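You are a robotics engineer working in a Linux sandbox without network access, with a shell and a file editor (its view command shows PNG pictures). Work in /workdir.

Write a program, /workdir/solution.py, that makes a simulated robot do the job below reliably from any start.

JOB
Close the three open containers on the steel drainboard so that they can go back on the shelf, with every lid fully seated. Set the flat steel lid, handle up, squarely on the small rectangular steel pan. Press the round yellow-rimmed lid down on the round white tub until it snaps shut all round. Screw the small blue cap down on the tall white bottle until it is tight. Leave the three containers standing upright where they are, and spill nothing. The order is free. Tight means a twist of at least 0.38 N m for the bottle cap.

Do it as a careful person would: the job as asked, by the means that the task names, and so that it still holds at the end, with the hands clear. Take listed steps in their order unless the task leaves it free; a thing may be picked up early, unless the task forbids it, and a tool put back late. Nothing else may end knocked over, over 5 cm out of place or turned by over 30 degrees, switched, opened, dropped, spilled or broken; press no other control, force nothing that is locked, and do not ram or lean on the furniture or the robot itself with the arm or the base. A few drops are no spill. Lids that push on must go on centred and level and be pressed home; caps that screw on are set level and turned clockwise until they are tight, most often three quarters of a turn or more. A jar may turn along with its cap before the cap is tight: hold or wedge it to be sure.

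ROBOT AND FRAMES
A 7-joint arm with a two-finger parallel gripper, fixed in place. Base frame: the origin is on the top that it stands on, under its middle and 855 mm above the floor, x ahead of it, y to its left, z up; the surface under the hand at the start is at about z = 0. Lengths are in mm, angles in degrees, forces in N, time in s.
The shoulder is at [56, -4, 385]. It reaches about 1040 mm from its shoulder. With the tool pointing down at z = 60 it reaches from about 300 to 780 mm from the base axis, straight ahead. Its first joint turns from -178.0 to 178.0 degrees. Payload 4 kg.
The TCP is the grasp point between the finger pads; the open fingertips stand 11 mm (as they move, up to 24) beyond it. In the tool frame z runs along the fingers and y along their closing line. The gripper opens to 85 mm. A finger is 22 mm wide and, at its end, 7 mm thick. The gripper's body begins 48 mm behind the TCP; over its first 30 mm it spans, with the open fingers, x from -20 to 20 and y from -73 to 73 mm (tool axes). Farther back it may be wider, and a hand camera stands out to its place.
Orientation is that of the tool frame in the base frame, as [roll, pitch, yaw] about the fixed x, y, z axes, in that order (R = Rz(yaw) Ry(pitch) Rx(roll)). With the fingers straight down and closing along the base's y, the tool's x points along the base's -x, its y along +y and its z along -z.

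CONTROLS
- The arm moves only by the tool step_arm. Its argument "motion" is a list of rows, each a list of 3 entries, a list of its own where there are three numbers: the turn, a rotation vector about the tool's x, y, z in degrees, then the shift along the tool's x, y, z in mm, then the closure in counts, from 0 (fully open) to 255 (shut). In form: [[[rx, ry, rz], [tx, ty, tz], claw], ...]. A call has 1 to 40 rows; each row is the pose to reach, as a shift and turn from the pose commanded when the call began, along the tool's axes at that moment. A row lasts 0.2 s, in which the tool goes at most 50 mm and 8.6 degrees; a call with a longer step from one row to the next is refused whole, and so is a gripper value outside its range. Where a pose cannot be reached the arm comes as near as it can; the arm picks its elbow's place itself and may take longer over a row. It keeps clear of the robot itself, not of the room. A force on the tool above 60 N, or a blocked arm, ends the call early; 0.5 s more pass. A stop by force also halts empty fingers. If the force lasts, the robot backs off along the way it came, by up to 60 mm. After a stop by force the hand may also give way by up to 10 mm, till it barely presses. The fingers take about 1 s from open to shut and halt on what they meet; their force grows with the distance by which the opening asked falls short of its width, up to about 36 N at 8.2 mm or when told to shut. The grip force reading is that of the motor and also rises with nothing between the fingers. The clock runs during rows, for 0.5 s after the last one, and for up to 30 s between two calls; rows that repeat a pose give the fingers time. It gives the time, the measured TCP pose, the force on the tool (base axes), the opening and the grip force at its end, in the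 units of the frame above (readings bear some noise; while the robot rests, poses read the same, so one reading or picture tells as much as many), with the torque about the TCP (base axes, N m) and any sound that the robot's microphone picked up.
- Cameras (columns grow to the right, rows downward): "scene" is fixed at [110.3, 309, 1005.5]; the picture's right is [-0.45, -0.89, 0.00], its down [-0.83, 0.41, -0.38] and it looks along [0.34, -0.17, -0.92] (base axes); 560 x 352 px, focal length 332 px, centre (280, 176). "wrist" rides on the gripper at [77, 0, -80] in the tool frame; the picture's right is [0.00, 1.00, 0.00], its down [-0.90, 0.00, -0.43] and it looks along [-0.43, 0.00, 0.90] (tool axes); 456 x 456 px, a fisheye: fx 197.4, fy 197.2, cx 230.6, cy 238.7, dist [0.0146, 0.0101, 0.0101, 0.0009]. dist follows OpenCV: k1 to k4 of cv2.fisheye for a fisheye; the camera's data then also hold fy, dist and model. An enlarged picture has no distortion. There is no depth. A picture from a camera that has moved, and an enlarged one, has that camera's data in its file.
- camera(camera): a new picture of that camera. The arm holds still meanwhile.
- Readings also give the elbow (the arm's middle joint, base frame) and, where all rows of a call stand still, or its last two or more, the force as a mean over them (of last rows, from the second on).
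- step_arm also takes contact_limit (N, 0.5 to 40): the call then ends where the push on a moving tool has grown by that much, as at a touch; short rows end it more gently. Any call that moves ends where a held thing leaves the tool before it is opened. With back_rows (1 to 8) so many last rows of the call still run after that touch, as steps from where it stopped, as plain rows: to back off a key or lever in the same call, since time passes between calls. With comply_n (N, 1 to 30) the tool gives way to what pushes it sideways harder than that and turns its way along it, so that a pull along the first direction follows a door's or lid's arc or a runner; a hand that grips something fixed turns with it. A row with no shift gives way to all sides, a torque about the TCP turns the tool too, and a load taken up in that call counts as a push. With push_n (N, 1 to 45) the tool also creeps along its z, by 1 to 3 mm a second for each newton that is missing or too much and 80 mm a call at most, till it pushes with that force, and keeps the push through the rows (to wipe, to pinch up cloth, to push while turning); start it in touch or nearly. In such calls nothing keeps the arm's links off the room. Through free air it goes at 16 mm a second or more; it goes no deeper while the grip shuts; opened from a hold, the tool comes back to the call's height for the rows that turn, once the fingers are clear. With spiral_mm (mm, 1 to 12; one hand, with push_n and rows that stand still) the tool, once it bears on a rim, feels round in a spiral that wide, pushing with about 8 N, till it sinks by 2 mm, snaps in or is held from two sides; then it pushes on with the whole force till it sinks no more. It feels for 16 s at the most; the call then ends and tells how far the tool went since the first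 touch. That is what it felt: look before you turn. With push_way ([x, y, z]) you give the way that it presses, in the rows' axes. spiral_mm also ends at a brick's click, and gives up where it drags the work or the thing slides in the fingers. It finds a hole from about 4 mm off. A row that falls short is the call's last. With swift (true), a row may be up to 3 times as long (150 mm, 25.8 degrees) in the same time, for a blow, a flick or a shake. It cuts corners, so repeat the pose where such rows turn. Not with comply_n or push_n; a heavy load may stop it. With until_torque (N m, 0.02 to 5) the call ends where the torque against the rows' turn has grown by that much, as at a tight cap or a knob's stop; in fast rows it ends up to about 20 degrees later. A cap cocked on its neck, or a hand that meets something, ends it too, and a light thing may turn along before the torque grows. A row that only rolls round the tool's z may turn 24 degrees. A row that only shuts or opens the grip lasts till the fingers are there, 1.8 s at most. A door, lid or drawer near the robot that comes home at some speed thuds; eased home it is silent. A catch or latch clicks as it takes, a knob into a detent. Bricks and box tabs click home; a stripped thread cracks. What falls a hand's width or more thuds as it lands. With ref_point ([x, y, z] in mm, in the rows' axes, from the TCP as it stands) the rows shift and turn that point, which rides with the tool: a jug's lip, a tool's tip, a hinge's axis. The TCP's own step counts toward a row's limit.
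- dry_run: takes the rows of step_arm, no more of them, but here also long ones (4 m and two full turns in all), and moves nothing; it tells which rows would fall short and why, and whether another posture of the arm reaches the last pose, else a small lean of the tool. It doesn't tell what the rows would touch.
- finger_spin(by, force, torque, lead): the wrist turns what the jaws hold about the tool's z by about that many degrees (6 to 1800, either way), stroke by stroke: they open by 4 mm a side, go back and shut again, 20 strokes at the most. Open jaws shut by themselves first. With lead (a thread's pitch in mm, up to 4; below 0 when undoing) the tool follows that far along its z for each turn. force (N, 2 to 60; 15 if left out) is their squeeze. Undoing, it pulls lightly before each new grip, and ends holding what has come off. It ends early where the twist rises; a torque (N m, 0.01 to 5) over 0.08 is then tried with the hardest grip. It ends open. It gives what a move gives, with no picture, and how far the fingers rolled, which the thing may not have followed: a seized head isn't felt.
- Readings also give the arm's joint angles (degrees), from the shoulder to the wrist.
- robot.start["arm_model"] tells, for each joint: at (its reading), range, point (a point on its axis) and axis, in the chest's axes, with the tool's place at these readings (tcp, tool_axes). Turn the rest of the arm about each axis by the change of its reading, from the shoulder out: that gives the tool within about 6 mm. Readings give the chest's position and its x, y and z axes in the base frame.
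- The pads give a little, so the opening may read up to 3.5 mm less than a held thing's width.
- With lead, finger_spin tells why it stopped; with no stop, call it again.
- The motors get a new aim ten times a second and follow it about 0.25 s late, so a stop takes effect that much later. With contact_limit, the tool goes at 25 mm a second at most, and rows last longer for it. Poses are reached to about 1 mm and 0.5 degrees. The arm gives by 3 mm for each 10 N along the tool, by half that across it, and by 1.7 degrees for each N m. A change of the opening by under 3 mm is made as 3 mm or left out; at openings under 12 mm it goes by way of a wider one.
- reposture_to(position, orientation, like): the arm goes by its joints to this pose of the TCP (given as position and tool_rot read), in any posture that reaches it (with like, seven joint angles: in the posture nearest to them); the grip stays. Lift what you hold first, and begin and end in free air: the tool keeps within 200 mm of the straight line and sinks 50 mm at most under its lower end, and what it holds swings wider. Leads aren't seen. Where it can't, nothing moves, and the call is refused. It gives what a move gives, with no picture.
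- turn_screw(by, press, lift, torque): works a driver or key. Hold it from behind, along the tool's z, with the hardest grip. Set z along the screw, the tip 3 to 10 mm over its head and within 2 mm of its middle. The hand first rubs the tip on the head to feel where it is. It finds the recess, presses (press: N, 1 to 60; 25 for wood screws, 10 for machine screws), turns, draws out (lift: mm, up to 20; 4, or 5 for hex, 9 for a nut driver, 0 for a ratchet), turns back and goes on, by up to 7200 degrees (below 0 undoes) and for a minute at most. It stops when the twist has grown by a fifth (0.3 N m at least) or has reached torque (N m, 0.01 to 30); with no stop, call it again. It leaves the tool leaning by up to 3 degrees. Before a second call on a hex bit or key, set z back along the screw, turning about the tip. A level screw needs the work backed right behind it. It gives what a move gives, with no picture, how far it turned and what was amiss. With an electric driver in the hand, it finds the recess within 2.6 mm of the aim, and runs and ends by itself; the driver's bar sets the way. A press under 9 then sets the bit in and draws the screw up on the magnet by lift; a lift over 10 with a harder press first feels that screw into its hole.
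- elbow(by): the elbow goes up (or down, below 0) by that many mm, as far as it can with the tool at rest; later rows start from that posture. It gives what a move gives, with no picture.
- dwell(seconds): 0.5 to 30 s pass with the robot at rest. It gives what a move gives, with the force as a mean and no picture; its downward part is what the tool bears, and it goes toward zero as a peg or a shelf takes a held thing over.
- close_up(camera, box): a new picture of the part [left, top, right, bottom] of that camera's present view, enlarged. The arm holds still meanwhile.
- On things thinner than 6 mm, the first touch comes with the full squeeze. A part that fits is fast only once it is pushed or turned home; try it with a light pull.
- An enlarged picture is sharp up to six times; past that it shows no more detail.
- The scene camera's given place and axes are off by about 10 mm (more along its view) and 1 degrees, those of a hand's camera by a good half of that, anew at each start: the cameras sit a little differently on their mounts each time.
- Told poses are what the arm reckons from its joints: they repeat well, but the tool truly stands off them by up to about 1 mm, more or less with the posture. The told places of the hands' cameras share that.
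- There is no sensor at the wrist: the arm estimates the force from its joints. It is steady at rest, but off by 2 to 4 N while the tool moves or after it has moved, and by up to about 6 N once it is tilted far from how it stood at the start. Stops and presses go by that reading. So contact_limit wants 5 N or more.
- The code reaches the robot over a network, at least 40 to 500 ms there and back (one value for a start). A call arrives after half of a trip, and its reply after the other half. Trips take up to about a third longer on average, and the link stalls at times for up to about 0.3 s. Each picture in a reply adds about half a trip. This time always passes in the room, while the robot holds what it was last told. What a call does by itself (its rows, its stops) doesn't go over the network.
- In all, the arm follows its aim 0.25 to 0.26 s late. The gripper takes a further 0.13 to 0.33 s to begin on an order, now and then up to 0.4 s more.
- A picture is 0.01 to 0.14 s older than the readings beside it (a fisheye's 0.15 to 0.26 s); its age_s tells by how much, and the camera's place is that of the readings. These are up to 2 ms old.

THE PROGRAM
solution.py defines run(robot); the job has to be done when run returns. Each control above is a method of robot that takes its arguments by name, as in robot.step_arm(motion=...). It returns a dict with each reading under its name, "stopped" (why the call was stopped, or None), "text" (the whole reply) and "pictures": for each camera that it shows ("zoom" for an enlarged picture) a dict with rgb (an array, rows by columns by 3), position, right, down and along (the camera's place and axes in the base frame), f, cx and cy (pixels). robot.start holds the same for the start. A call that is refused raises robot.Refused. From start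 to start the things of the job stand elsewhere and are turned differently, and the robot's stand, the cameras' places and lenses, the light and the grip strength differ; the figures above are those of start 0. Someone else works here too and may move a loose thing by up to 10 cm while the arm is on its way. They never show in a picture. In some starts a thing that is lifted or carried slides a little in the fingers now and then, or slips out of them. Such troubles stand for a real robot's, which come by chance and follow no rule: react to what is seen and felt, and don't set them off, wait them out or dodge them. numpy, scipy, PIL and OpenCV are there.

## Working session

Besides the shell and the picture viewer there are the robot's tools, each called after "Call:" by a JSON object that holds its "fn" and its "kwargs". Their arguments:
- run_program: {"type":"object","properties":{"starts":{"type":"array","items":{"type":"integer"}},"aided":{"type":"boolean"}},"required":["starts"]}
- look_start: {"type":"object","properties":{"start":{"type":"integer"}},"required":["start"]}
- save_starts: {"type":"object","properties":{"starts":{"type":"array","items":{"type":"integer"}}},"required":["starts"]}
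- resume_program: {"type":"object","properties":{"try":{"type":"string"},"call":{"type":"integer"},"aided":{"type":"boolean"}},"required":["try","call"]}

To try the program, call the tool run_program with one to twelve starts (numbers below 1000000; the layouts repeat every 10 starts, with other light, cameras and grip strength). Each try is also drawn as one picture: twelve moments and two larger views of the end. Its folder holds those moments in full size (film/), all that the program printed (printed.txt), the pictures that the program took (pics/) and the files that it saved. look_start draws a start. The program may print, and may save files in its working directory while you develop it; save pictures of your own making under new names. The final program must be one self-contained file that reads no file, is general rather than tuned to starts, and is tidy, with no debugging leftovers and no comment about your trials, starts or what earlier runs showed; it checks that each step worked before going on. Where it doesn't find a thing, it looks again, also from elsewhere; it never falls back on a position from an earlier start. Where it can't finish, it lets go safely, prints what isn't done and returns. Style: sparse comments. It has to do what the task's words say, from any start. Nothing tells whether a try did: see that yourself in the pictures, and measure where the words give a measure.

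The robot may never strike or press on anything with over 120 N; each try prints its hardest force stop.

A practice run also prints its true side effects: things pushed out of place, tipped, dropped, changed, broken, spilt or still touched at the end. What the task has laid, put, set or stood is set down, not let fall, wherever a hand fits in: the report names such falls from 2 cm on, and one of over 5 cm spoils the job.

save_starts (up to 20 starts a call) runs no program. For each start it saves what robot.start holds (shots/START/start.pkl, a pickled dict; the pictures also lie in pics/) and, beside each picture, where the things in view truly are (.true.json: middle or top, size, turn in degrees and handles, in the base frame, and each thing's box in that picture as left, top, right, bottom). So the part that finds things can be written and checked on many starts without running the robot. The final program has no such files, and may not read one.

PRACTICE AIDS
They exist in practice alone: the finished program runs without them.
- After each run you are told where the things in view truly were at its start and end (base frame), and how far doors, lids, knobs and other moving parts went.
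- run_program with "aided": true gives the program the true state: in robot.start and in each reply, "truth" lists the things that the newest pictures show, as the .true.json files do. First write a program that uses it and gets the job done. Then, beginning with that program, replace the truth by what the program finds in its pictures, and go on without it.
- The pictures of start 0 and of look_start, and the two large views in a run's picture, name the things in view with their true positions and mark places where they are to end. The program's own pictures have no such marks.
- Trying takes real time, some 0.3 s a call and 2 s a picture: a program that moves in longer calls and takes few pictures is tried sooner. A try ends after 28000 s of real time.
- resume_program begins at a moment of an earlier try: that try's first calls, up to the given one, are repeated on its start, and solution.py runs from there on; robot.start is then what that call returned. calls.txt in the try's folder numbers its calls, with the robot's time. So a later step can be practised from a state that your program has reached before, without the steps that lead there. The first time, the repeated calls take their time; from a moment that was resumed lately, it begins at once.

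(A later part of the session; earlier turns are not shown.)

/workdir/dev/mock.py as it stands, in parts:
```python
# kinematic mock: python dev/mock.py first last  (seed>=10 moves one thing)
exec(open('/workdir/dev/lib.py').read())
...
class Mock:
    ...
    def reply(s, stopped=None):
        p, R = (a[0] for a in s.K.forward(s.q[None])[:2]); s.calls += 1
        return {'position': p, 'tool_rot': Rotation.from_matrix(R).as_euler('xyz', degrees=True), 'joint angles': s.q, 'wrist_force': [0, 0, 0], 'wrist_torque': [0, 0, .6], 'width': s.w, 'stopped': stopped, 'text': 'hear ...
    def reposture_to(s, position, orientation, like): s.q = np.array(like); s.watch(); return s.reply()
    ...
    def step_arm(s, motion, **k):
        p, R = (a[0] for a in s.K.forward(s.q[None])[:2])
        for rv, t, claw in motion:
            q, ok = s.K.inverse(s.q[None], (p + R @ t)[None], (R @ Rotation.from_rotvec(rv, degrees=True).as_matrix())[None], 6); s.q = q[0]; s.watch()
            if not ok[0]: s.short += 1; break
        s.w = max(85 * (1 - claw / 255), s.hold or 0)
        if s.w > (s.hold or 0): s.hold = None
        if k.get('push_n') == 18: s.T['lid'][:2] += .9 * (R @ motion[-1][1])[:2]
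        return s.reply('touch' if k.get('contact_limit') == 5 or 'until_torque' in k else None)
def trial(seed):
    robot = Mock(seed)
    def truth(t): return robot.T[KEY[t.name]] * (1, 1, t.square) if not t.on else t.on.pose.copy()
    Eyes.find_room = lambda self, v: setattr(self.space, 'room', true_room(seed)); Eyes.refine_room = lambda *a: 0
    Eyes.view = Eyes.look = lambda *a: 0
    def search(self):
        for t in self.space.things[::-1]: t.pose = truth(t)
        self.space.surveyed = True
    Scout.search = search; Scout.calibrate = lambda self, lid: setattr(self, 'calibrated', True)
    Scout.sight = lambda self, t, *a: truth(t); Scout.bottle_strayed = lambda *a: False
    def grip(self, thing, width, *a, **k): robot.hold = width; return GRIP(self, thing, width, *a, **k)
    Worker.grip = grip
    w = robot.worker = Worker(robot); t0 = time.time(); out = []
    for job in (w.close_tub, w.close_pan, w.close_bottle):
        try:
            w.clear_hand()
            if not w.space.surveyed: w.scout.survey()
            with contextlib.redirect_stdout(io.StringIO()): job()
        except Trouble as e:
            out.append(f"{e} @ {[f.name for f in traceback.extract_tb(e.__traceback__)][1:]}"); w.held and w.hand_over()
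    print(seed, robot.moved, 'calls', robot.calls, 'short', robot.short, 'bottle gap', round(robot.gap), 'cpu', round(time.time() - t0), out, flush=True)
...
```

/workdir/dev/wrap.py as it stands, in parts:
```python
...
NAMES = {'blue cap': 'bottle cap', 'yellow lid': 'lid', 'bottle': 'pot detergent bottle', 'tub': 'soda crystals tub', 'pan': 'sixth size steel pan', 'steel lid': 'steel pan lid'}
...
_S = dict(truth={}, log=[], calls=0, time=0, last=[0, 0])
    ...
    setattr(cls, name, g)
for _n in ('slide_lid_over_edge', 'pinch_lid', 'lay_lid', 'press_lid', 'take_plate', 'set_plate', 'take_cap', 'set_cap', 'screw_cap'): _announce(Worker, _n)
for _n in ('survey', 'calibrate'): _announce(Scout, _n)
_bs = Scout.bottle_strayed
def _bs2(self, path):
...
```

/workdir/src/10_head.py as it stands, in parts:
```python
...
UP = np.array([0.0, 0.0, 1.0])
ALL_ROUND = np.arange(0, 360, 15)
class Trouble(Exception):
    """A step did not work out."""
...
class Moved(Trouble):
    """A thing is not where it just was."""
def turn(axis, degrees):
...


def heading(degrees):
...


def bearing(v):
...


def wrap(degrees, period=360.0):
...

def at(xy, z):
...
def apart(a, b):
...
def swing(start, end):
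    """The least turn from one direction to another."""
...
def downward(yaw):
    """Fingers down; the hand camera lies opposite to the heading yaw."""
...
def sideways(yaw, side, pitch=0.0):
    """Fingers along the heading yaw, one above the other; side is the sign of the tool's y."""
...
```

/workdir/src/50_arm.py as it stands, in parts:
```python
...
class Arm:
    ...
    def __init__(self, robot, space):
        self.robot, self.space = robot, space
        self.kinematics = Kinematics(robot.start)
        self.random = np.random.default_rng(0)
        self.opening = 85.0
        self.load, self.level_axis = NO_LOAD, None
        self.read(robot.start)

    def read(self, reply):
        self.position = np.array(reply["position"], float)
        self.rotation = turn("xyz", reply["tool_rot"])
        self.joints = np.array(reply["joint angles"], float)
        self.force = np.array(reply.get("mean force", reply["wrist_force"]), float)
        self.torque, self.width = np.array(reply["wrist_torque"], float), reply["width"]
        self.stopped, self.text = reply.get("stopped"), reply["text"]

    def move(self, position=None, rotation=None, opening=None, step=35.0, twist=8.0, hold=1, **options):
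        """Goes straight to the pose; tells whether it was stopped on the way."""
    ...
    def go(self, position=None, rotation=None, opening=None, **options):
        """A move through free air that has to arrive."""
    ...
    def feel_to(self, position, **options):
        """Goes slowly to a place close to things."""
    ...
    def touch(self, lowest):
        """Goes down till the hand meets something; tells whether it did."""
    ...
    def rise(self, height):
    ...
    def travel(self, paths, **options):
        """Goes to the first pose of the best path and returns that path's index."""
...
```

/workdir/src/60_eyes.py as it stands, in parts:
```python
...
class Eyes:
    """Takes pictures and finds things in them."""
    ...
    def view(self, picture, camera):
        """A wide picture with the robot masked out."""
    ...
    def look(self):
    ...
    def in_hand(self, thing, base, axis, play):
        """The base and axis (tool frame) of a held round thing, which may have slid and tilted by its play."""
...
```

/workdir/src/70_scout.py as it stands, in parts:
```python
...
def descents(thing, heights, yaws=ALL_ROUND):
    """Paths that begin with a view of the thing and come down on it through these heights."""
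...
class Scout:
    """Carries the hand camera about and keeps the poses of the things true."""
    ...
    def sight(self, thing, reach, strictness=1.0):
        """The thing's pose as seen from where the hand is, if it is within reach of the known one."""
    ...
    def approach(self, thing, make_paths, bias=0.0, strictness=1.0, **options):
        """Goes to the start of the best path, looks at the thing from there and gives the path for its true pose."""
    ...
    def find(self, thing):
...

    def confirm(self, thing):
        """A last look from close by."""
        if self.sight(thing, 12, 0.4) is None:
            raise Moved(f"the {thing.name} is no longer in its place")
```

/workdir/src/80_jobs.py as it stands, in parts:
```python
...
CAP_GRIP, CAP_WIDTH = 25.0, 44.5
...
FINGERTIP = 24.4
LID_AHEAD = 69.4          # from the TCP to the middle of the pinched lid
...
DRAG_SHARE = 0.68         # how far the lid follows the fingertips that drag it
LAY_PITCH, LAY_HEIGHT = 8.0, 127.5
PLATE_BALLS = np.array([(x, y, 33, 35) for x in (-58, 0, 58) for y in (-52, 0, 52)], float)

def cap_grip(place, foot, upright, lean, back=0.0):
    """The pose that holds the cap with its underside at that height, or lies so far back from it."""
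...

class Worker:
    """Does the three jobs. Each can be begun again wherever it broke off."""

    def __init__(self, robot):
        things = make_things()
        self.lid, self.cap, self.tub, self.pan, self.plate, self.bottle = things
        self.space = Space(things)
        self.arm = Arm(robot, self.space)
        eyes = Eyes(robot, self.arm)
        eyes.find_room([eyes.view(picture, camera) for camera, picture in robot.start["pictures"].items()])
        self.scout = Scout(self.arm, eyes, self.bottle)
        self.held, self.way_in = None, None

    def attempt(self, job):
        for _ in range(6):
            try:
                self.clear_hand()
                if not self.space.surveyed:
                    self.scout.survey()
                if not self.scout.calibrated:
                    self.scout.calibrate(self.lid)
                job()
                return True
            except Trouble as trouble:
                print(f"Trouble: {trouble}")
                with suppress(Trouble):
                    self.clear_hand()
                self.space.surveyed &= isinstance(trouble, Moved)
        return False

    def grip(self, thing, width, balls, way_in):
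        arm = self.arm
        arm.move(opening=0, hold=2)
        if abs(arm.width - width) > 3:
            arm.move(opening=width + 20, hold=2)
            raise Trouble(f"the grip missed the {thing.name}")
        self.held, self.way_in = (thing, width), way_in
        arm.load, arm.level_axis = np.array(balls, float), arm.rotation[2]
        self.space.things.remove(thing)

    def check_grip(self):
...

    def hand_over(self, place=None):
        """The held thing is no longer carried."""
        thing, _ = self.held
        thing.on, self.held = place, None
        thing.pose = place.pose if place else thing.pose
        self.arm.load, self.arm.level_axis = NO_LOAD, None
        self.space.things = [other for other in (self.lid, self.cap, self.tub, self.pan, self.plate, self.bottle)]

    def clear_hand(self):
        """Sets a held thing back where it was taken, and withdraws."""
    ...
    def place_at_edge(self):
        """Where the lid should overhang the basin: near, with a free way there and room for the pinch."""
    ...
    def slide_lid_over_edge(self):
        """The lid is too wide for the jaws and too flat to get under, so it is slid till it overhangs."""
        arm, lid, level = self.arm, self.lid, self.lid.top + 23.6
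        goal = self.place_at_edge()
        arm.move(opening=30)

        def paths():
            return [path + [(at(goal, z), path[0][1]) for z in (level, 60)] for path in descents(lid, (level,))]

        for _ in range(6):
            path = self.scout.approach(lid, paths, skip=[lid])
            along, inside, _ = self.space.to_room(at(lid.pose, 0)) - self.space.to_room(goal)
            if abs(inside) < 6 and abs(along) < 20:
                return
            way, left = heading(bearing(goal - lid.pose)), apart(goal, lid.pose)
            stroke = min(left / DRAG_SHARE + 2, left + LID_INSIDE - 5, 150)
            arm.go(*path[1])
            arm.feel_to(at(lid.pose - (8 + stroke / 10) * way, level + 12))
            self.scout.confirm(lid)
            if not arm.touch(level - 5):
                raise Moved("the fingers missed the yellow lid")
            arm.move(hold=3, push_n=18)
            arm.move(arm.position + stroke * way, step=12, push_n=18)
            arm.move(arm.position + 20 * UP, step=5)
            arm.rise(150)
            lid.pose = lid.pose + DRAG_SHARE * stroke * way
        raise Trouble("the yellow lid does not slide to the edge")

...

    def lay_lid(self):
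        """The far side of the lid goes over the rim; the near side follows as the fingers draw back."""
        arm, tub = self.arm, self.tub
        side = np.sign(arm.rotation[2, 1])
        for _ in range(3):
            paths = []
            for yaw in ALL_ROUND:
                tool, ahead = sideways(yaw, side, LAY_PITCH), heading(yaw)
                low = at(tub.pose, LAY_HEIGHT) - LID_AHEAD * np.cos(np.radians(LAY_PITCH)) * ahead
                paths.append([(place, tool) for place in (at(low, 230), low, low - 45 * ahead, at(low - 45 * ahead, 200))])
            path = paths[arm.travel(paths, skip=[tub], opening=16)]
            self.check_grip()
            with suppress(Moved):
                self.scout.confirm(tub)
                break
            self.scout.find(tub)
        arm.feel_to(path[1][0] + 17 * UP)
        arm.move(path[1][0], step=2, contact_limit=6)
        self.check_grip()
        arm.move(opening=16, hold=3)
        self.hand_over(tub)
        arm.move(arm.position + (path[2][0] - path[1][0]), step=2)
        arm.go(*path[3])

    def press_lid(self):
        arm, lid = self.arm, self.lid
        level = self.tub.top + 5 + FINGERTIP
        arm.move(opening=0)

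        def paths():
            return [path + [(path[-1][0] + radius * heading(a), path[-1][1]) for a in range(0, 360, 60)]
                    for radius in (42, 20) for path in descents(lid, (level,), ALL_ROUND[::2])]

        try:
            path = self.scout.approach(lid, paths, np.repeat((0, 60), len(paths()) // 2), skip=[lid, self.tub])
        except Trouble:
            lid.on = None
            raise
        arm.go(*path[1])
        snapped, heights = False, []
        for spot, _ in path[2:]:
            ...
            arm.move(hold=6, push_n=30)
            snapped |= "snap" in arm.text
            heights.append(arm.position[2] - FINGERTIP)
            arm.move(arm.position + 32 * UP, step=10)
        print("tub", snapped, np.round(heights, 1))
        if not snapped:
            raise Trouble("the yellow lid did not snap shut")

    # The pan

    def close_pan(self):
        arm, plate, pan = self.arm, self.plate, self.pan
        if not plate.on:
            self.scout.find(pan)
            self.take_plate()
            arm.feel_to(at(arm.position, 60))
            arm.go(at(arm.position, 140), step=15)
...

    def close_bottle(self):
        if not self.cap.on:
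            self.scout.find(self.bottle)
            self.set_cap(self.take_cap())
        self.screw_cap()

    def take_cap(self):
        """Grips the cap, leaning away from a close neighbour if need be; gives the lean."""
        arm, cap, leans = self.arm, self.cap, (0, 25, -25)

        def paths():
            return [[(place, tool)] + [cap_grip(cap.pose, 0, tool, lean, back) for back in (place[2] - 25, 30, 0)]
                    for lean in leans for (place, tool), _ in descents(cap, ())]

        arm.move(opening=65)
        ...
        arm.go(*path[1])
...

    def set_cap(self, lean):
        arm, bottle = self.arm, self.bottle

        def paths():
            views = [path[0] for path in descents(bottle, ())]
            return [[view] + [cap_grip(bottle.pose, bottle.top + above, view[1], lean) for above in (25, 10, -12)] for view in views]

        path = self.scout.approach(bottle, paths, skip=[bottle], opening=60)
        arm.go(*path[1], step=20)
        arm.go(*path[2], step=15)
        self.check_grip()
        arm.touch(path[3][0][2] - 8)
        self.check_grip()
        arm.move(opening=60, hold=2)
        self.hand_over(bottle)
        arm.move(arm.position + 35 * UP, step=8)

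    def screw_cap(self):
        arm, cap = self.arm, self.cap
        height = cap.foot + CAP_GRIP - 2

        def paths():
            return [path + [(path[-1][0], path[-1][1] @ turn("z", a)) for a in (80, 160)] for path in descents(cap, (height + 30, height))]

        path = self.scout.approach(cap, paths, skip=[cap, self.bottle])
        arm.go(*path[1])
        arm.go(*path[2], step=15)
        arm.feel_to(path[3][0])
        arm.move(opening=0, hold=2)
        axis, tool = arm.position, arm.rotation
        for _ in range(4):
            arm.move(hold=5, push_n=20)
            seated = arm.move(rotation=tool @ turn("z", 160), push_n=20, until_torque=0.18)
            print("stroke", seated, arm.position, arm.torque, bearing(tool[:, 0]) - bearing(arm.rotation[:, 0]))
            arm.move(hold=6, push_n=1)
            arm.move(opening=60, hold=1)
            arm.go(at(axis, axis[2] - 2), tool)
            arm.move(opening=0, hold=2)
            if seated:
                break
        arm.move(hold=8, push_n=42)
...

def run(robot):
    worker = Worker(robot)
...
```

```bash
cd /workdir
python - <<'EOF'
def sub(f, a, b, n=1):
    s=open(f).read(); assert a in s, (f,a); open(f,'w').write(s.replace(a,b) if n==0 else s.replace(a,b,n))
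def between(f, a, b, new):
    s=open(f).read(); i=s.index(a); j=s.index(b,i); open(f,'w').write(s[:i]+new+s[j:])
sub('src/50_arm.py','''        self.stopped, self.text = reply.get("stopped"), reply["text"]
''','''        self.stopped = reply.get("stopped")
        self.heard_snap |= any(line.startswith("heard") and "snap" in line for line in reply["text"].splitlines())
''')
sub('src/50_arm.py','self.opening = 85.0','self.opening, self.heard_snap = 85.0, False')
between('src/70_scout.py','    def confirm(','            raise Moved','''    def confirm(self, thing, within=6.0):
        """A last look from close by."""
        pose = self.sight(thing, 12, 0.4)
        if pose is None or apart(pose, thing.pose) > within:
''')
J='src/80_jobs.py'
sub(J,'LAY_PITCH, LAY_HEIGHT = 8.0, 127.5\n','''LAY_TILT, LAY_HEIGHT = 11.0, 110.0
CAP_SET, CAP_DOWN = 226.0, 241.0      # the cap's underside when set on, and its top when screwed down
PRESS_FORCE = 53.0
# How far a held thing may shift (mm) and tilt (degrees) along and about the tool's axes.
LID_PLAY, CAP_PLAY = np.array([12, 2, 10, 35, 0, 8]), np.array([10, 1, 8, 0, 20, 0])
''')
sub(J,'''class Worker:''','''def cap_press(top, yaw, above):
    """The pose, with the hand nearly level, that lays both fingertips on the rim of the cap's top."""
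    tool = downward(yaw) @ turn("y", 82)
    return top + above * UP - tool @ (-11, 0, 23), tool


class Worker:''')
sub(J,'''        eyes = Eyes(robot, self.arm)
''','''        self.eyes = eyes = Eyes(robot, self.arm)
''')
sub(J,'self.held, self.way_in = None, None','self.held, self.way_in, self.grasp = None, None, None')
sub(J,'except Trouble as trouble:','except (Trouble, self.arm.robot.Refused) as trouble:')
sub(J,'''                with suppress(Trouble):
                    self.clear_hand()
''','''                with suppress(Trouble, self.arm.robot.Refused):
                    self.clear_hand()
''')
sub(J,'''        arm.load, arm.level_axis = np.array(balls, float), arm.rotation[2]
''','''        self.grasp = (at(thing.pose, thing.foot) - arm.position) @ arm.rotation, arm.rotation[2]
        arm.load, arm.level_axis = np.array(balls, float), arm.rotation[2]
''')
sub(J,'''    def hand_over(''','''    def aim(self, place, axis, play):
        """The pose that has the held thing's base and axis there, by how it now sits in the fingers."""
        self.check_grip()
        base, own = self.eyes.in_hand(self.held[0], *self.grasp, play)
        tool = swing(self.arm.rotation @ own, axis) @ self.arm.rotation
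        return place - tool @ base, tool

    def hand_over(''')
sub(J,'''        self.scout.confirm(lid)
        arm.feel_to(path[1][0])''','''        self.scout.confirm(lid, 10)
        arm.feel_to(path[1][0])''')
sub(J,'''        arm, lid, level = self.arm, self.lid, self.lid.top + 23.6
        goal = self.place_at_edge()
        arm.move(opening=30)''','''        arm, lid, level = self.arm, self.lid, self.lid.top + FINGERTIP
        goal = self.place_at_edge()
        arm.move(opening=0)''')
between(J,'    def lay_lid(self):','    # The pan','''    def lay_lid(self):
        """The far side of the lid goes down on the rim; the near side follows as the fingers draw back."""
        arm, tub = self.arm, self.tub
        side = np.sign(arm.rotation[2, 1])
        for _ in range(3):
            paths = []
            for yaw in ALL_ROUND:
                tool, back = sideways(yaw, side, LAY_TILT - 3), -45 * heading(yaw)
                low = at(tub.pose, LAY_HEIGHT + 18) - LID_AHEAD * heading(yaw)
                paths.append([(place, tool) for place in (at(low, 230), low, low + back, at(low + back, 200))])
            yaw = ALL_ROUND[arm.travel(paths, skip=[tub], opening=16)]
            self.check_grip()
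            with suppress(Moved):
                self.scout.confirm(tub)
                break
            self.scout.find(tub)
        else:
            raise Trouble("the tub is not to be seen under the lid")
        axis = turn("z", yaw) @ turn("y", LAY_TILT) @ UP
        for above in (45, 17):
            place, tool = self.aim(at(tub.pose - 1.5 * heading(yaw), LAY_HEIGHT), axis, LID_PLAY)
            arm.feel_to(place + above * UP, rotation=tool)
        arm.move(place, step=2, contact_limit=6)
        self.check_grip()
        arm.move(opening=16, hold=3)
        self.hand_over(tub)
        arm.heard_snap = False
        arm.move(arm.position - 45 * heading(yaw), step=2)
        arm.rise(200)

    def press_lid(self):
        """Feels whether the lid lies level, rubs it towards its high side if not, and presses it all round."""
        arm, lid = self.arm, self.lid
        level = self.tub.top + 5 + FINGERTIP
        ring = 42 * np.array([heading(angle) for angle in range(0, 360, 60)])
        arm.move(opening=0)

        def paths():
            return [path + [(path[-1][0] + size * spot, path[-1][1]) for spot in ring]
                    for size in (1, 0.5) for path in descents(lid, (level,), ALL_ROUND[::2])]

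        def feel(spot, push=None):
            arm.feel_to(at(spot, level + 12))
            if not arm.touch(level - 10):
                raise Moved("the fingers missed the yellow lid")
            if push:
                arm.move(hold=7, push_n=push)
            height = arm.position[2]
            arm.move(at(spot, level + 14), step=5)
            return height

        for _ in range(6):
            try:
                path = self.scout.approach(lid, paths, np.repeat((0, 60), len(paths()) // 2), skip=[lid, self.tub])
            except Trouble:
                lid.on = None
                raise
            arm.go(*path[1])
            arm.go(path[2][0] + 30 * UP)
            slope = np.array([feel(spot) for spot, _ in path[3::2]]) @ ring[::2] / 63
            print("slope", slope)
            if np.linalg.norm(slope) < 1:
                heights = [feel(spot, 35) for spot, _ in path[2:]]
                print("tub", arm.heard_snap, np.round(heights, 1) - FINGERTIP)
                if arm.heard_snap and np.ptp(heights) < 1.5:
                    return
            else:
                way = heading(bearing(slope))
                arm.feel_to(at(lid.pose - 20 * way, level + 12))
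                arm.touch(level - 10)
                arm.move(arm.position + 14 * way, step=2, push_n=6)
            arm.move(arm.position + 40 * UP, step=10)
        raise Trouble("the yellow lid does not snap shut")

''')
between(J,'    def close_bottle(self):','    def take_cap(','''    def close_bottle(self):
        if not self.cap.on:
            self.scout.find(self.bottle)
            self.set_cap(self.take_cap())
        self.run_cap_down()
        self.tighten_cap()

''')
between(J,'    def set_cap(self, lean):','def run(robot):','''    def set_cap(self, lean):
        """Lets go only once the cap has sunk over the neck."""
        arm, bottle = self.arm, self.bottle

        def paths():
            views = [path[0] for path in descents(bottle, ())]
            return [[view] + [cap_grip(bottle.pose, z, view[1], lean) for z in (bottle.top + 20, CAP_SET)] for view in views]

        for aside in (0, 0, 3, -3):
            path = self.scout.approach(bottle, paths, skip=[bottle], opening=60)
            arm.go(*path[1], step=20)
            place, tool = self.aim(at(bottle.pose + aside * path[0][1][:, 0], CAP_SET), UP, CAP_PLAY)
            arm.go(place + 20 * UP, tool, step=15)
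            met = arm.touch(place[2] - 6)
            self.check_grip()
            print("set", met, arm.position - place)
            if met and arm.position[2] < place[2] + 4:
                arm.move(opening=60, hold=2)
                self.hand_over(bottle)
                arm.move(arm.position + 35 * UP, step=8)
                return
            arm.go(place + 45 * UP, step=8)
        raise Trouble("the blue cap does not go onto the neck")

    def run_cap_down(self):
        """Turns the cap by its wall till it is on its seat."""
        arm, cap, stroke = self.arm, self.cap, 128
        height = cap.foot + CAP_GRIP - 2
        arm.move(opening=60)

        def paths():
            return [path + [(path[-1][0], path[-1][1] @ turn("z", stroke * share)) for share in (0.5, 1)]
                    for path in descents(cap, (height + 30, height))]

        path = self.scout.approach(cap, paths, skip=[cap, self.bottle])
        arm.go(*path[1])
        arm.go(*path[2], step=15)
        self.scout.confirm(cap)
        place, tool = path[3]
        arm.feel_to(place)
        for _ in range(2):
            arm.move(rotation=tool, twist=20)
            arm.move(opening=0, hold=2)
            if abs(arm.width - CAP_WIDTH) > 2:
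                arm.move(opening=60, hold=2)
                raise Trouble("the blue cap is not level on the neck")
            arm.move(hold=4, push_n=12)
            arm.move(rotation=arm.rotation @ turn("z", stroke), push_n=12, twist=20)
            print("stroke", arm.position - place, arm.torque, arm.width)
            arm.move(hold=4, push_n=1)
            arm.move(opening=60)
        arm.move(arm.position + 35 * UP, step=8)
        cap.pose = at(arm.position, 0)

    def tighten_cap(self):
        """The bottle is held by pressing it down on the board, through the fingertips that turn the cap."""
        arm, cap, sweep = self.arm, self.cap, 36
        arm.move(opening=36)
        self.scout.find(cap)
        top = at(cap.pose, CAP_DOWN)
        paths = [[cap_press(top, yaw - sweep * share, above) for share, above in ((0, 60), (0, 12), (0, 0), (0.5, 0), (1, 0), (1, 60))]
                 for yaw in ALL_ROUND]
        path = paths[arm.travel(paths, skip=[cap, self.bottle])]
        self.scout.confirm(cap)
        arm.feel_to(path[1][0])
        free = arm.force
        met = arm.touch(path[2][0][2] - 6)
        print("flat touch", met, arm.position - path[2][0], free)
        seated, held = met and arm.position[2] < path[2][0][2] + 2.2, False
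        if seated:
            for _ in range(8):
                missing = PRESS_FORCE - arm.force[2]
                if abs(missing) < 2 or arm.stopped and missing > 50:
                    pass
                if abs(missing) < 2:
                    break
                arm.move(arm.position + at((arm.force - free) / 2.5, -np.clip(missing / 3, -3, 10)), step=3)
                print("  push", arm.force)
            spin = turn("z", -sweep)
            held = not arm.move(top + spin @ (arm.position - top), spin @ arm.rotation, hold=0, ref_point=((top - arm.position) @ arm.rotation).tolist()) and arm.force[2] - free[2] > 38
            print("swung", arm.force, arm.width, arm.stopped)
        arm.move(arm.position + 70 * UP, step=8)
        if not held:
            raise Trouble("the blue cap is not tight" if seated else "the blue cap is not down on the neck")


''')
EOF
```

```text
(no output)
```

```bash
cd /workdir && python - <<'EOF'
def sub(f, a, b, n=1):
    s=open(f).read(); assert a in s, (f,a); open(f,'w').write(s.replace(a,b) if n==0 else s.replace(a,b,n))
def between(f, a, b, new):
    s=open(f).read(); i=s.index(a); j=s.index(b,i); open(f,'w').write(s[:i]+new+s[j:])
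J='src/80_jobs.py'
between(J,'        seated, held = met','def run(robot):','''        self.cap_down = met and arm.position[2] < path[2][0][2] + 2.2
        push = 0
        if self.cap_down:
            for _ in range(8):
                missing = PRESS_FORCE - arm.force[2]
                if abs(missing) < 2:
                    break
                arm.move(arm.position + at((arm.force - free) / 2.5, -np.clip(missing / 2.3, -3, 10)), step=3)
                print("  push", arm.force)
            pivot = (top - arm.position) @ arm.rotation
            if not arm.move(rotation=turn("z", -sweep) @ arm.rotation, hold=0, ref_point=pivot.tolist()):
                push = arm.force[2] - free[2]
            print("swung", arm.force, arm.width, arm.stopped)
        arm.move(arm.position + 70 * UP, step=8)
        if push < LEAST_PRESS:
            raise Trouble("the blue cap is not tight")


''')
sub(J,'PRESS_FORCE = 53.0\n','PRESS_FORCE, LEAST_PRESS = 53.0, 42.0     # each newton holds the bottle by about 0.01 N m\n')
sub(J,'''        self.run_cap_down()
        self.tighten_cap()''','''        if not self.cap_down:
            self.run_cap_down()
        self.tighten_cap()''')
sub(J,'        cap.pose = at(arm.position, 0)\n','        cap.pose, self.cap_down = at(arm.position, 0), True\n')
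sub(J,'self.held, self.way_in, self.grasp = None, None, None','self.held, self.way_in, self.grasp, self.cap_down = None, None, None, False')
W='dev/wrap.py'
sub(W,"'screw_cap')","'run_cap_down', 'tighten_cap')")
sub(W,"_bs = Scout.bottle_strayed",'''_ih = Eyes.in_hand
def _ih2(self, thing, base, axis, play):
    arm = self.arm; b = a = None
    try:
        b, a = _ih(self, thing, base, axis, play); return b, a
    finally:
        t = _S['truth'].get(NAMES[thing.name]); v = _S['view']
        _S['log'].append(dict(name=thing.name, reach='hand', base=base, axis=axis, pic=v.picture, place=v.place, axes=v.axes, error=self.error, truth=dict(_S['truth']), position=arm.position, rotation=arm.rotation, call=_S['calls'], width=arm.width))
        if b is not None:
            c = arm.position + arm.rotation @ (b + a * thing.top / 2)
            print(f"  [{_S['calls']}] in hand {thing.name}: shift {b - base} tilt {np.degrees(np.arccos((arm.rotation @ a)[2])):.0f} true {t['tilt']} err {(c - t['centre']) @ arm.rotation} w {arm.width}")
Eyes.in_hand = _ih2
def _after(name):
    f = getattr(Worker, name)
    def g(self, *a, **k):
        r = f(self, *a, **k); self.eyes.look(); c, b = (_S['truth'][NAMES[n]] for n in ('blue cap', 'bottle'))
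        _S.setdefault('r0', c['yaw'] - b['yaw'])
        print(f"  == {name}: turned {(_S['r0'] - c['yaw'] + b['yaw']) % 360:.0f} cap {c['centre']} tilt {c['tilt']} bottle {b['centre'][:2]} yaw {b['yaw']}"); return r
    setattr(Worker, name, g)
for _n in ('set_cap', 'run_cap_down', 'tighten_cap'): _after(_n)
_bs = Scout.bottle_strayed''')
M='dev/mock.py'
sub(M,"s.T['lid'][:2] += .9 *","s.T['lid'][:2] += .68 *")
sub(M,"    Scout.sight = lambda","    Eyes.in_hand = lambda self, t, b, a, p: (b, a)\n    Scout.sight = lambda")
sub(M,"        for rv, t, claw in motion:\n","        if k.get('contact_limit') == 5:\n            motion = motion[:-7]\n        for rv, t, claw in motion:\n            if 'ref_point' in k: t = k['ref_point'] - Rotation.from_rotvec(rv, degrees=True).apply(k['ref_point'])\n")
sub(M,"'wrist_force': [0, 0, 0]","'wrist_force': [0, 0, 53 * (s.w > 35 and s.w < 37 and p[2] < 254)]")
EOF
grep -n "ref_point\|motion\[:-7\]" dev/mock.py; timeout 550 python dev/mock.py 0 10
```

```text
31:            motion = motion[:-7]
33:            if 'ref_point' in k: t = k['ref_point'] - Rotation.from_rotvec(rv, degrees=True).apply(k['ref_point'])
0 None calls 182 short 0 bottle gap 56 cpu 19 ["the blue cap is not level on the neck @ ['close_bottle', 'run_cap_down']"]
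1 None calls 190 short 0 bottle gap 37 cpu 19 ["the blue cap is not level on the neck @ ['close_bottle', 'run_cap_down']"]
2 None calls 188 short 0 bottle gap 45 cpu 18 ["the blue cap is not level on the neck @ ['close_bottle', 'run_cap_down']"]
3 None calls 177 short 0 bottle gap 21 cpu 16 ["the blue cap is not level on the neck @ ['close_bottle', 'run_cap_down']"]
4 None calls 181 short 0 bottle gap 20 cpu 19 ["the blue cap is not level on the neck @ ['close_bottle', 'run_cap_down']"]
5 None calls 185 short 0 bottle gap 34 cpu 18 ["the blue cap is not level on the neck @ ['close_bottle', 'run_cap_down']"]
6 None calls 200 short 0 bottle gap 45 cpu 21 ["the blue cap is not level on the neck @ ['close_bottle', 'run_cap_down']"]
7 None calls 176 short 0 bottle gap 22 cpu 18 ["the blue cap is not level on the neck @ ['close_bottle', 'run_cap_down']"]
8 None calls 187 short 0 bottle gap 16 cpu 16 ["the blue cap is not level on the neck @ ['close_bottle', 'run_cap_down']"]
9 None calls 189 short 0 bottle gap 21 cpu 13 ["the blue cap is not level on the neck @ ['close_bottle', 'run_cap_down']"]
```

```bash
cd /workdir && sed -i 's/^        s.w = max(85 \* (1 - claw \/ 255), s.hold or 0)/        if claw == 255 and 240 < p[2] < 255 and s.worker.cap.on: s.hold = 44.5\n&/' dev/mock.py && (timeout 2500 python dev/mock.py 0 70 > /tmp/mock.txt 2>&1 &) ; cat src/*.py dev/wrap.py > solution.py; python -c "import ast;ast.parse(open('/workdir/solution.py').read())"; sleep 60; cat /tmp/mock.txt
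```

```text
0 None calls 209 short 0 bottle gap 56 cpu 18 []
1 None calls 214 short 0 bottle gap 37 cpu 18 []
2 None calls 213 short 0 bottle gap 45 cpu 17 []
```

Call:
{"fn": "run_program", "kwargs": {"starts": [0,1,2,3,4,5,6,7,8,9,11,18], "aided": true}}

```text
start 0: the program ran to its end; ended at 1519 s after 927 calls; force stops 1, the hardest at 60 N; side effects: none; picture: runs/031_start0/film.png
truly, at the start (base frame, mm): steel pan lid middle [305.0, 373.0, 18.0], turned -171.0 degrees; sixth size steel pan middle [574.0, 312.0, 33.0], turned -85.0 degrees; soda crystals tub middle [386.0, 177.0, 54.0], turned 112.0 degrees; pot detergent bottle middle [591.0, 80.0, 119.0], turned -173.0 degrees; lid middle [400.0, 19.0, 5.0], turned -90.0 degrees; bottle cap middle [280.0, 230.0, 9.0], turned -90.0 degrees
truly, at the end (base frame, mm): steel pan lid middle [575.0, 312.0, 83.0], turned 95.0 degrees; sixth size steel pan middle [574.0, 312.0, 33.0], turned -85.0 degrees; pot detergent bottle middle [593.0, 98.0, 119.0], turned 126.0 degrees; bottle cap middle [593.0, 98.0, 232.0], turned -133.0 degrees; lid middle [387.0, 177.0, 107.0], turned -64.0 degrees; left mixer hot tap middle [635.0, -280.0, 158.0], turned to 0.0 degrees (shut 0.0, open 120.0)
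truly, parts that move: left swing spout turns from -70 (shut) to 70 (open) degrees: -38 at the start, -38 to -38 on the way, -38 at the end; left mixer hot tap turns from 0 (shut) to 120 (open) degrees: 0 at the start, 0 to 0 on the way, 0 at the end; left mixer cold tap turns from 0 (shut) to 120 (open) degrees: 0 at the start, 0 to 0 on the way, 0 at the end
[ 0.3 -0.3 -1.6] [-0.4  0.2  0.1] 44.5
stroke [ 1.4  1.4 -1.1] [-0.4  0.   0.3] 44.5
  == run_cap_down: turned 249 cap [591.0, 80.0, 232.0] tilt 0 bottle [591.0, 80.0] yaw 179.0
[764] t1263 tighten_cap
  [772] t1272 sight blue cap r30 ok sc 0.61 sh 1.00 err [-0.1 -0.3  0. ] z 232.0 tilt 0 cam 353
  [780] t1285 sight blue cap r12 ok sc 0.56 sh 0.92 err [-2.2  0.6  0. ] z 232.0 tilt 0 cam 315
flat touch True [-0.1  0.4  0.4] [1.1 2.  1.7]
  push [-0.8  3.4 20.1]
  push [-2.3  4.3 36.1]
  push [-1.1  6.  42.9]
  push [-0.4  4.5 43. ]
  push [ 2.4  2.1 43.2]
  push [ 3.7  3.4 42.8]
  [791] step_arm [] stopped in row 3: the arm was blocked (hand on something outside); the commanded pose is now the measured one [574.7, 96.3, 253.1] 36.4
  push [1.  2.3 3. ]
  push [-3.1  3.5 20.2]
swung [-1.2  4.2 18.3] 36.4 None
Trouble: the blue cap is not tight
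[794] t1310 survey
  !! moved pot detergent bottle [591.0, 80.0, 119.0] [591.0, 85.0, 119.0]
[830] t1365 tighten_cap
  [836] t1373 sight blue cap r30 ok sc 0.61 sh 1.00 err [ 0.2 -0.1  0. ] z 232.0 tilt 0 cam 352
  [845] t1387 sight blue cap r12 ok sc 0.57 sh 0.93 err [-1.6  0.8  0. ] z 232.0 tilt 0 cam 315
flat touch True [-0.3 -0.  -0.2] [-0.7  4.6  3. ]
  push [-3.   3.5 20.4]
  push [-3.2  5.6 37.5]
  push [-2.7  7.9 45.3]
  push [-0.8  7.1 43.6]
  push [ 2.1  4.9 44.3]
  push [ 0.9  5.8 44.4]
  [854] step_arm [] stopped in row 3: the arm was blocked (hand on something outside); the commanded pose is now the measured one [575.1, 100.1, 253.1] 36.4
  push [0.  2.5 3.1]
  push [-2.1  5.7 22.8]
swung [ 1.7  2.5 18.1] 36.4 None
Trouble: the blue cap is not tight
[857] t1410 survey
[896] t1467 tighten_cap
  [903] t1477 sight blue cap r30 ok sc 0.61 sh 1.00 err [-0.3  0.7 -0. ] z 232.0 tilt 0 cam 353
  [912] t1494 sight blue cap r12 ok sc 0.57 sh 0.92 err [-2.2  1.6 -0. ] z 232.0 tilt 0 cam 315
flat touch True [-0.5  0.2  0. ] [1.2 2.3 3.1]
  push [-1.8  2.9 19.1]
  push [-2.5  4.2 33.4]
  push [ 0.8  4.1 47.3]
  push [ 2.3  4.6 48.8]
  push [ 2.4  4.5 48.1]
  push [ 3.4  3.4 48.1]
  push [ 3.7  4.  47.1]
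  push [ 4.4  3.9 47.4]
swung [-7.7  4.5 49.8] 36.0 None
  [925] step_arm [] stopped in row 4: the held thing left the tool; the commanded pose is now the measured one [591.7, 118.0, 254.8] 35.6
  !! moved pot detergent bottle [592.0, 88.0, 119.0] [593.0, 98.0, 119.0]
  == tighten_cap: turned 267 cap [593.0, 98.0, 232.0] tilt 0 bottle [593.0, 98.0] yaw 126.0
All three containers are closed.
calls 927 time 1518.5 cpu 96

start 1: the program ran to its end; ended at 1058 s after 601 calls; force stops 0; side effects: none; picture: runs/031_start1/film.png
truly, at the start (base frame, mm): steel pan lid middle [184.0, 315.0, 18.0], turned -96.0 degrees; sixth size steel pan middle [520.0, 347.0, 33.0], turned 23.0 degrees; soda crystals tub middle [597.0, 137.0, 54.0], turned 22.0 degrees; pot detergent bottle middle [346.0, 81.0, 119.0], turned -157.0 degrees
truly, at the end (base frame, mm): steel pan lid middle [522.0, 347.0, 83.0], turned -157.0 degrees; sixth size steel pan middle [520.0, 347.0, 33.0], turned 23.0 degrees; soda crystals tub middle [597.0, 137.0, 54.0], turned 22.0 degrees; pot detergent bottle middle [342.0, 83.0, 119.0], turned 171.0 degrees; bottle cap middle [342.0, 83.0, 232.0], turned -42.0 degrees; lid middle [516.0, -17.0, 5.0], turned 31.0 degrees
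truly, parts that move: left swing spout turns from -70 (shut) to 70 (open) degrees: -38 at the start, -38 to -38 on the way, -38 at the end; left mixer hot tap turns from 0 (shut) to 120 (open) degrees: 0 at the start, 0 to 0 on the way, 0 at the end
steel lid r30 ok sc 0.41 sh 0.92 err [-0.6 -1.1  0.3] z 18.0 tilt 0 cam 163
  [429] t775 sight steel lid r12 ok sc 0.25 sh 0.70 err [-1.  -1.5 -0. ] z 18.0 tilt 0 cam 67
  [439] t792 sight pan r30 ok sc 0.27 sh 0.49 err [-1.3 -0.6 -0.5] z 33.0 tilt 0 cam 185
[440] t794 set_plate
  [449] t809 sight steel lid r30 ok sc 0.35 sh 0.83 err [-0.8 -0.4 -0.6] z 83.0 tilt 0 cam 229
plate [ 2.4  0.2 -0.1]
  [458] t822 sight bottle r30 ok sc 0.51 sh 0.86 err [ 0.3  0.4 -0. ] z 119.0 tilt 0 cam 298
[458] t822 take_cap
  [466] t837 sight blue cap r30 FAIL sc 0.13 sh 0.15 err [ 312.1 -173.2    0. ] z 9.0 tilt 0 cam 128
  [467] t837 sight blue cap r115 FAIL sc 0.33 sh 0.36 err [ 307.3 -101.3    0. ] z 9.0 tilt 0 cam 128
  [475] t857 sight blue cap r30 FAIL sc 0.12 sh 0.13 err [ 313.5 -176.7    0. ] z 9.0 tilt 0 cam 288
  [476] t857 sight blue cap r115 FAIL sc 0.18 sh 0.19 err [ 276.1 -131.8   -0. ] z 9.0 tilt 0 cam 288
Trouble: the blue cap is not where it was seen
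[477] t860 survey
  [519] t928 sight bottle r30 ok sc 0.50 sh 0.68 err [ 0.8  0.2 -0. ] z 119.0 tilt 0 cam 298
[519] t928 take_cap
  [527] t939 sight blue cap r30 ok sc 0.61 sh 1.00 err [ 1.1  0.5 -0. ] z 9.0 tilt 0 cam 128
  [533] t947 sight blue cap r12 ok sc 0.61 sh 1.00 err [ 1.7  1.9 -0. ] z 9.0 tilt 0 cam 54
[537] t956 set_cap
  [540] t960 sight bottle r30 ok sc 0.51 sh 0.68 err [ 0.4  0.2 -0. ] z 119.0 tilt 0 cam 298
  [543] in hand blue cap: shift [-2.9 -0.7 -3. ] tilt 1 true 1 err [-0.5 -0.8 -1.5] w 44.5
set True [-0.5 -0.3  1.7]
  == set_cap: turned 0 cap [343.0, 79.0, 235.0] tilt 0 bottle [343.0, 79.0] yaw -156.0
[550] t975 run_cap_down
  [556] t984 sight blue cap r30 ok sc 0.61 sh 1.00 err [-0.1  0.6 -0. ] z 235.0 tilt 0 cam 352
  [561] t990 sight blue cap r12 ok sc 0.54 sh 0.68 err [-1.   3.2 -0. ] z 235.0 tilt 0 cam 278
stroke [ 0.4  0.  -0.9] [0.1 0.  0.1] 44.5
stroke [ 1.4  0.6 -0.9] [ 0.1 -0.2  0.2] 44.7
  == run_cap_down: turned 246 cap [342.0, 80.0, 232.0] tilt 0 bottle [342.0, 80.0] yaw -167.0
[578] t1023 tighten_cap
  [584] t1032 sight blue cap r30 ok sc 0.61 sh 1.00 err [0.1 0.1 0. ] z 232.0 tilt 0 cam 352
  [589] t1040 sight blue cap r12 ok sc 0.60 sh 0.91 err [-0.1  3.2  0. ] z 232.0 tilt 0 cam 315
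flat touch True [0.4 0.  0.7] [ 0.3 -2.2  3. ]
  push [ 1.   0.9 25.5]
  push [ 2.2  2.7 48.3]
  push [ 1.9 -0.8 51.6]
swung [ 0.5  1.9 52.5] 37.2 None
  == tighten_cap: turned 259 cap [342.0, 83.0, 232.0] tilt 0 bottle [342.0, 83.0] yaw 171.0
Not closed: the tub.
calls 599 time 1057.7 cpu 88

start 2: the program ran to its end; ended at 749 s after 432 calls; force stops 0; side effects: none; picture: runs/031_start2/film.png
truly, at the start (base frame, mm): steel pan lid middle [244.0, 455.0, 18.0], turned -101.0 degrees; sixth size steel pan middle [564.0, 412.0, 33.0], turned 114.0 degrees; soda crystals tub middle [445.0, 181.0, 54.0], turned 57.0 degrees; pot detergent bottle middle [581.0, 68.0, 119.0], turned -91.0 degrees; bottle cap middle [280.0, 230.0, 9.0], turned -90.0 degrees
truly, at the end (base frame, mm): steel pan lid middle [564.0, 412.0, 83.0], turned -66.0 degrees; sixth size steel pan middle [564.0, 412.0, 33.0], turned 114.0 degrees; soda crystals tub middle [505.0, 211.0, 54.0], turned 61.0 degrees; pot detergent bottle middle [584.0, 69.0, 119.0], turned -99.0 degrees; bottle cap middle [584.0, 69.0, 232.0], turned -66.0 degrees; lid middle [505.0, 211.0, 107.0], turned 165.0 degrees; left mixer hot tap middle [635.0, -280.0, 158.0], turned to 0.0 degrees (shut 0.0, open 120.0); left swing spout middle [573.0, -332.0, 201.0], turned to -38.0 degrees (shut -70.0, open 70.0)
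truly, parts that move: left swing spout turns from -70 (shut) to 70 (open) degrees: -38 at the start, -38 to -38 on the way, -38 at the end; left mixer hot tap turns from 0 (shut) to 120 (open) degrees: 0 at the start, 0 to 0 on the way, 0 at the end
pe [-0.1 -0.1  0. ]
tub True [111.  111.  110.8 110.8 110.8 110.8 111. ]
  [271] t481 sight pan r30 ok sc 0.45 sh 0.94 err [ 0.2 -0.1 -0.1] z 33.0 tilt 0 cam 245
[271] t481 take_plate
  [280] t496 sight steel lid r30 ok sc 0.45 sh 0.91 err [-0.2  0.2  0. ] z 18.0 tilt 0 cam 164
  [287] t507 sight steel lid r12 ok sc 0.29 sh 0.76 err [-0.8  0.8  0.3] z 18.0 tilt 0 cam 68
  [303] t540 sight pan r30 ok sc 0.30 sh 0.59 err [-0.6 -0.3 -0.1] z 33.0 tilt 0 cam 185
[306] t545 set_plate
  [314] t557 sight steel lid r30 ok sc 0.33 sh 0.72 err [-0.4  0.2  0.6] z 83.0 tilt 0 cam 228
plate [ 1.2 -2.5  0.7]
[314] t557 take_plate
  [319] t562 sight steel lid r30 ok sc 0.36 sh 0.77 err [-0.4  0.4  0.6] z 83.0 tilt 0 cam 228
  [325] t572 sight steel lid r12 ok sc 0.30 sh 0.67 err [-1.4  1.2  0.7] z 83.0 tilt 0 cam 132
[332] t582 set_plate
  [343] t595 sight steel lid r30 ok sc 0.35 sh 0.84 err [-0.1 -0.   0.3] z 83.0 tilt 0 cam 228
plate [0.5 0.3 0.3]
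  [350] t606 sight bottle r30 ok sc 0.57 sh 0.94 err [-0.3  0.1  0. ] z 119.0 tilt 0 cam 298
[350] t606 take_cap
  [355] t617 sight blue cap r30 ok sc 0.61 sh 1.00 err [-0.6  0.  -0. ] z 9.0 tilt 0 cam 128
  [361] t626 sight blue cap r12 ok sc 0.58 sh 0.95 err [ 0.2 -0.3  0. ] z 9.0 tilt 0 cam 55
[365] t634 set_cap
  [369] t640 sight bottle r30 ok sc 0.58 sh 0.97 err [-0.3  0.1 -0. ] z 119.0 tilt 0 cam 298
  [371] in hand blue cap: shift [-0.9  0.2 -0.4] tilt 0 true 0 err [-0.7  0.8  0.6] w 44.4
set True [0.1 0.1 0.1]
  == set_cap: turned 0 cap [582.0, 69.0, 235.0] tilt 0 bottle [582.0, 69.0] yaw -91.0
[377] t653 run_cap_down
  [381] t658 sight blue cap r30 ok sc 0.61 sh 1.00 err [-0.2 -0.4 -0. ] z 235.0 tilt 0 cam 353
  [386] t664 sight blue cap r12 ok sc 0.56 sh 0.92 err [-1.6 -1.3 -0. ] z 235.0 tilt 0 cam 277
stroke [ 0.2  0.  -0.8] [-0.3  0.1 -0.1] 44.9
stroke [ 1.1  0.1 -1.8] [-0.   0.4  0.3] 44.9
  == run_cap_down: turned 250 cap [583.0, 68.0, 232.0] tilt 0 bottle [583.0, 68.0] yaw -96.0
[401] t694 tighten_cap
  [409] t706 sight blue cap r30 ok sc 0.61 sh 1.00 err [-0.2 -0.5  0. ] z 232.0 tilt 0 cam 353
  [421] t728 sight blue cap r12 ok sc 0.57 sh 0.88 err [-2.9  0.5  0. ] z 232.0 tilt 0 cam 315
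flat touch True [ 0.  -0.1  0.1] [3.1 1.6 3.1]
  push [ 1.3  4.9 20. ]
  push [ 2.3  3.9 35.5]
  push [ 5.5  2.8 48.4]
  push [ 1.9  4.1 52.3]
swung [ 1.3  4.3 48.7] 36.5 None
  == tighten_cap: turned 262 cap [584.0, 69.0, 232.0] tilt 0 bottle [584.0, 69.0] yaw -99.0
All three containers are closed.
calls 432 time 748.3 cpu 50

start 3: the program ran to its end; ended at 1627 s after 888 calls; force stops 0; side effects: detergent bottle was pushed out of place; picture: runs/031_start3/film.png
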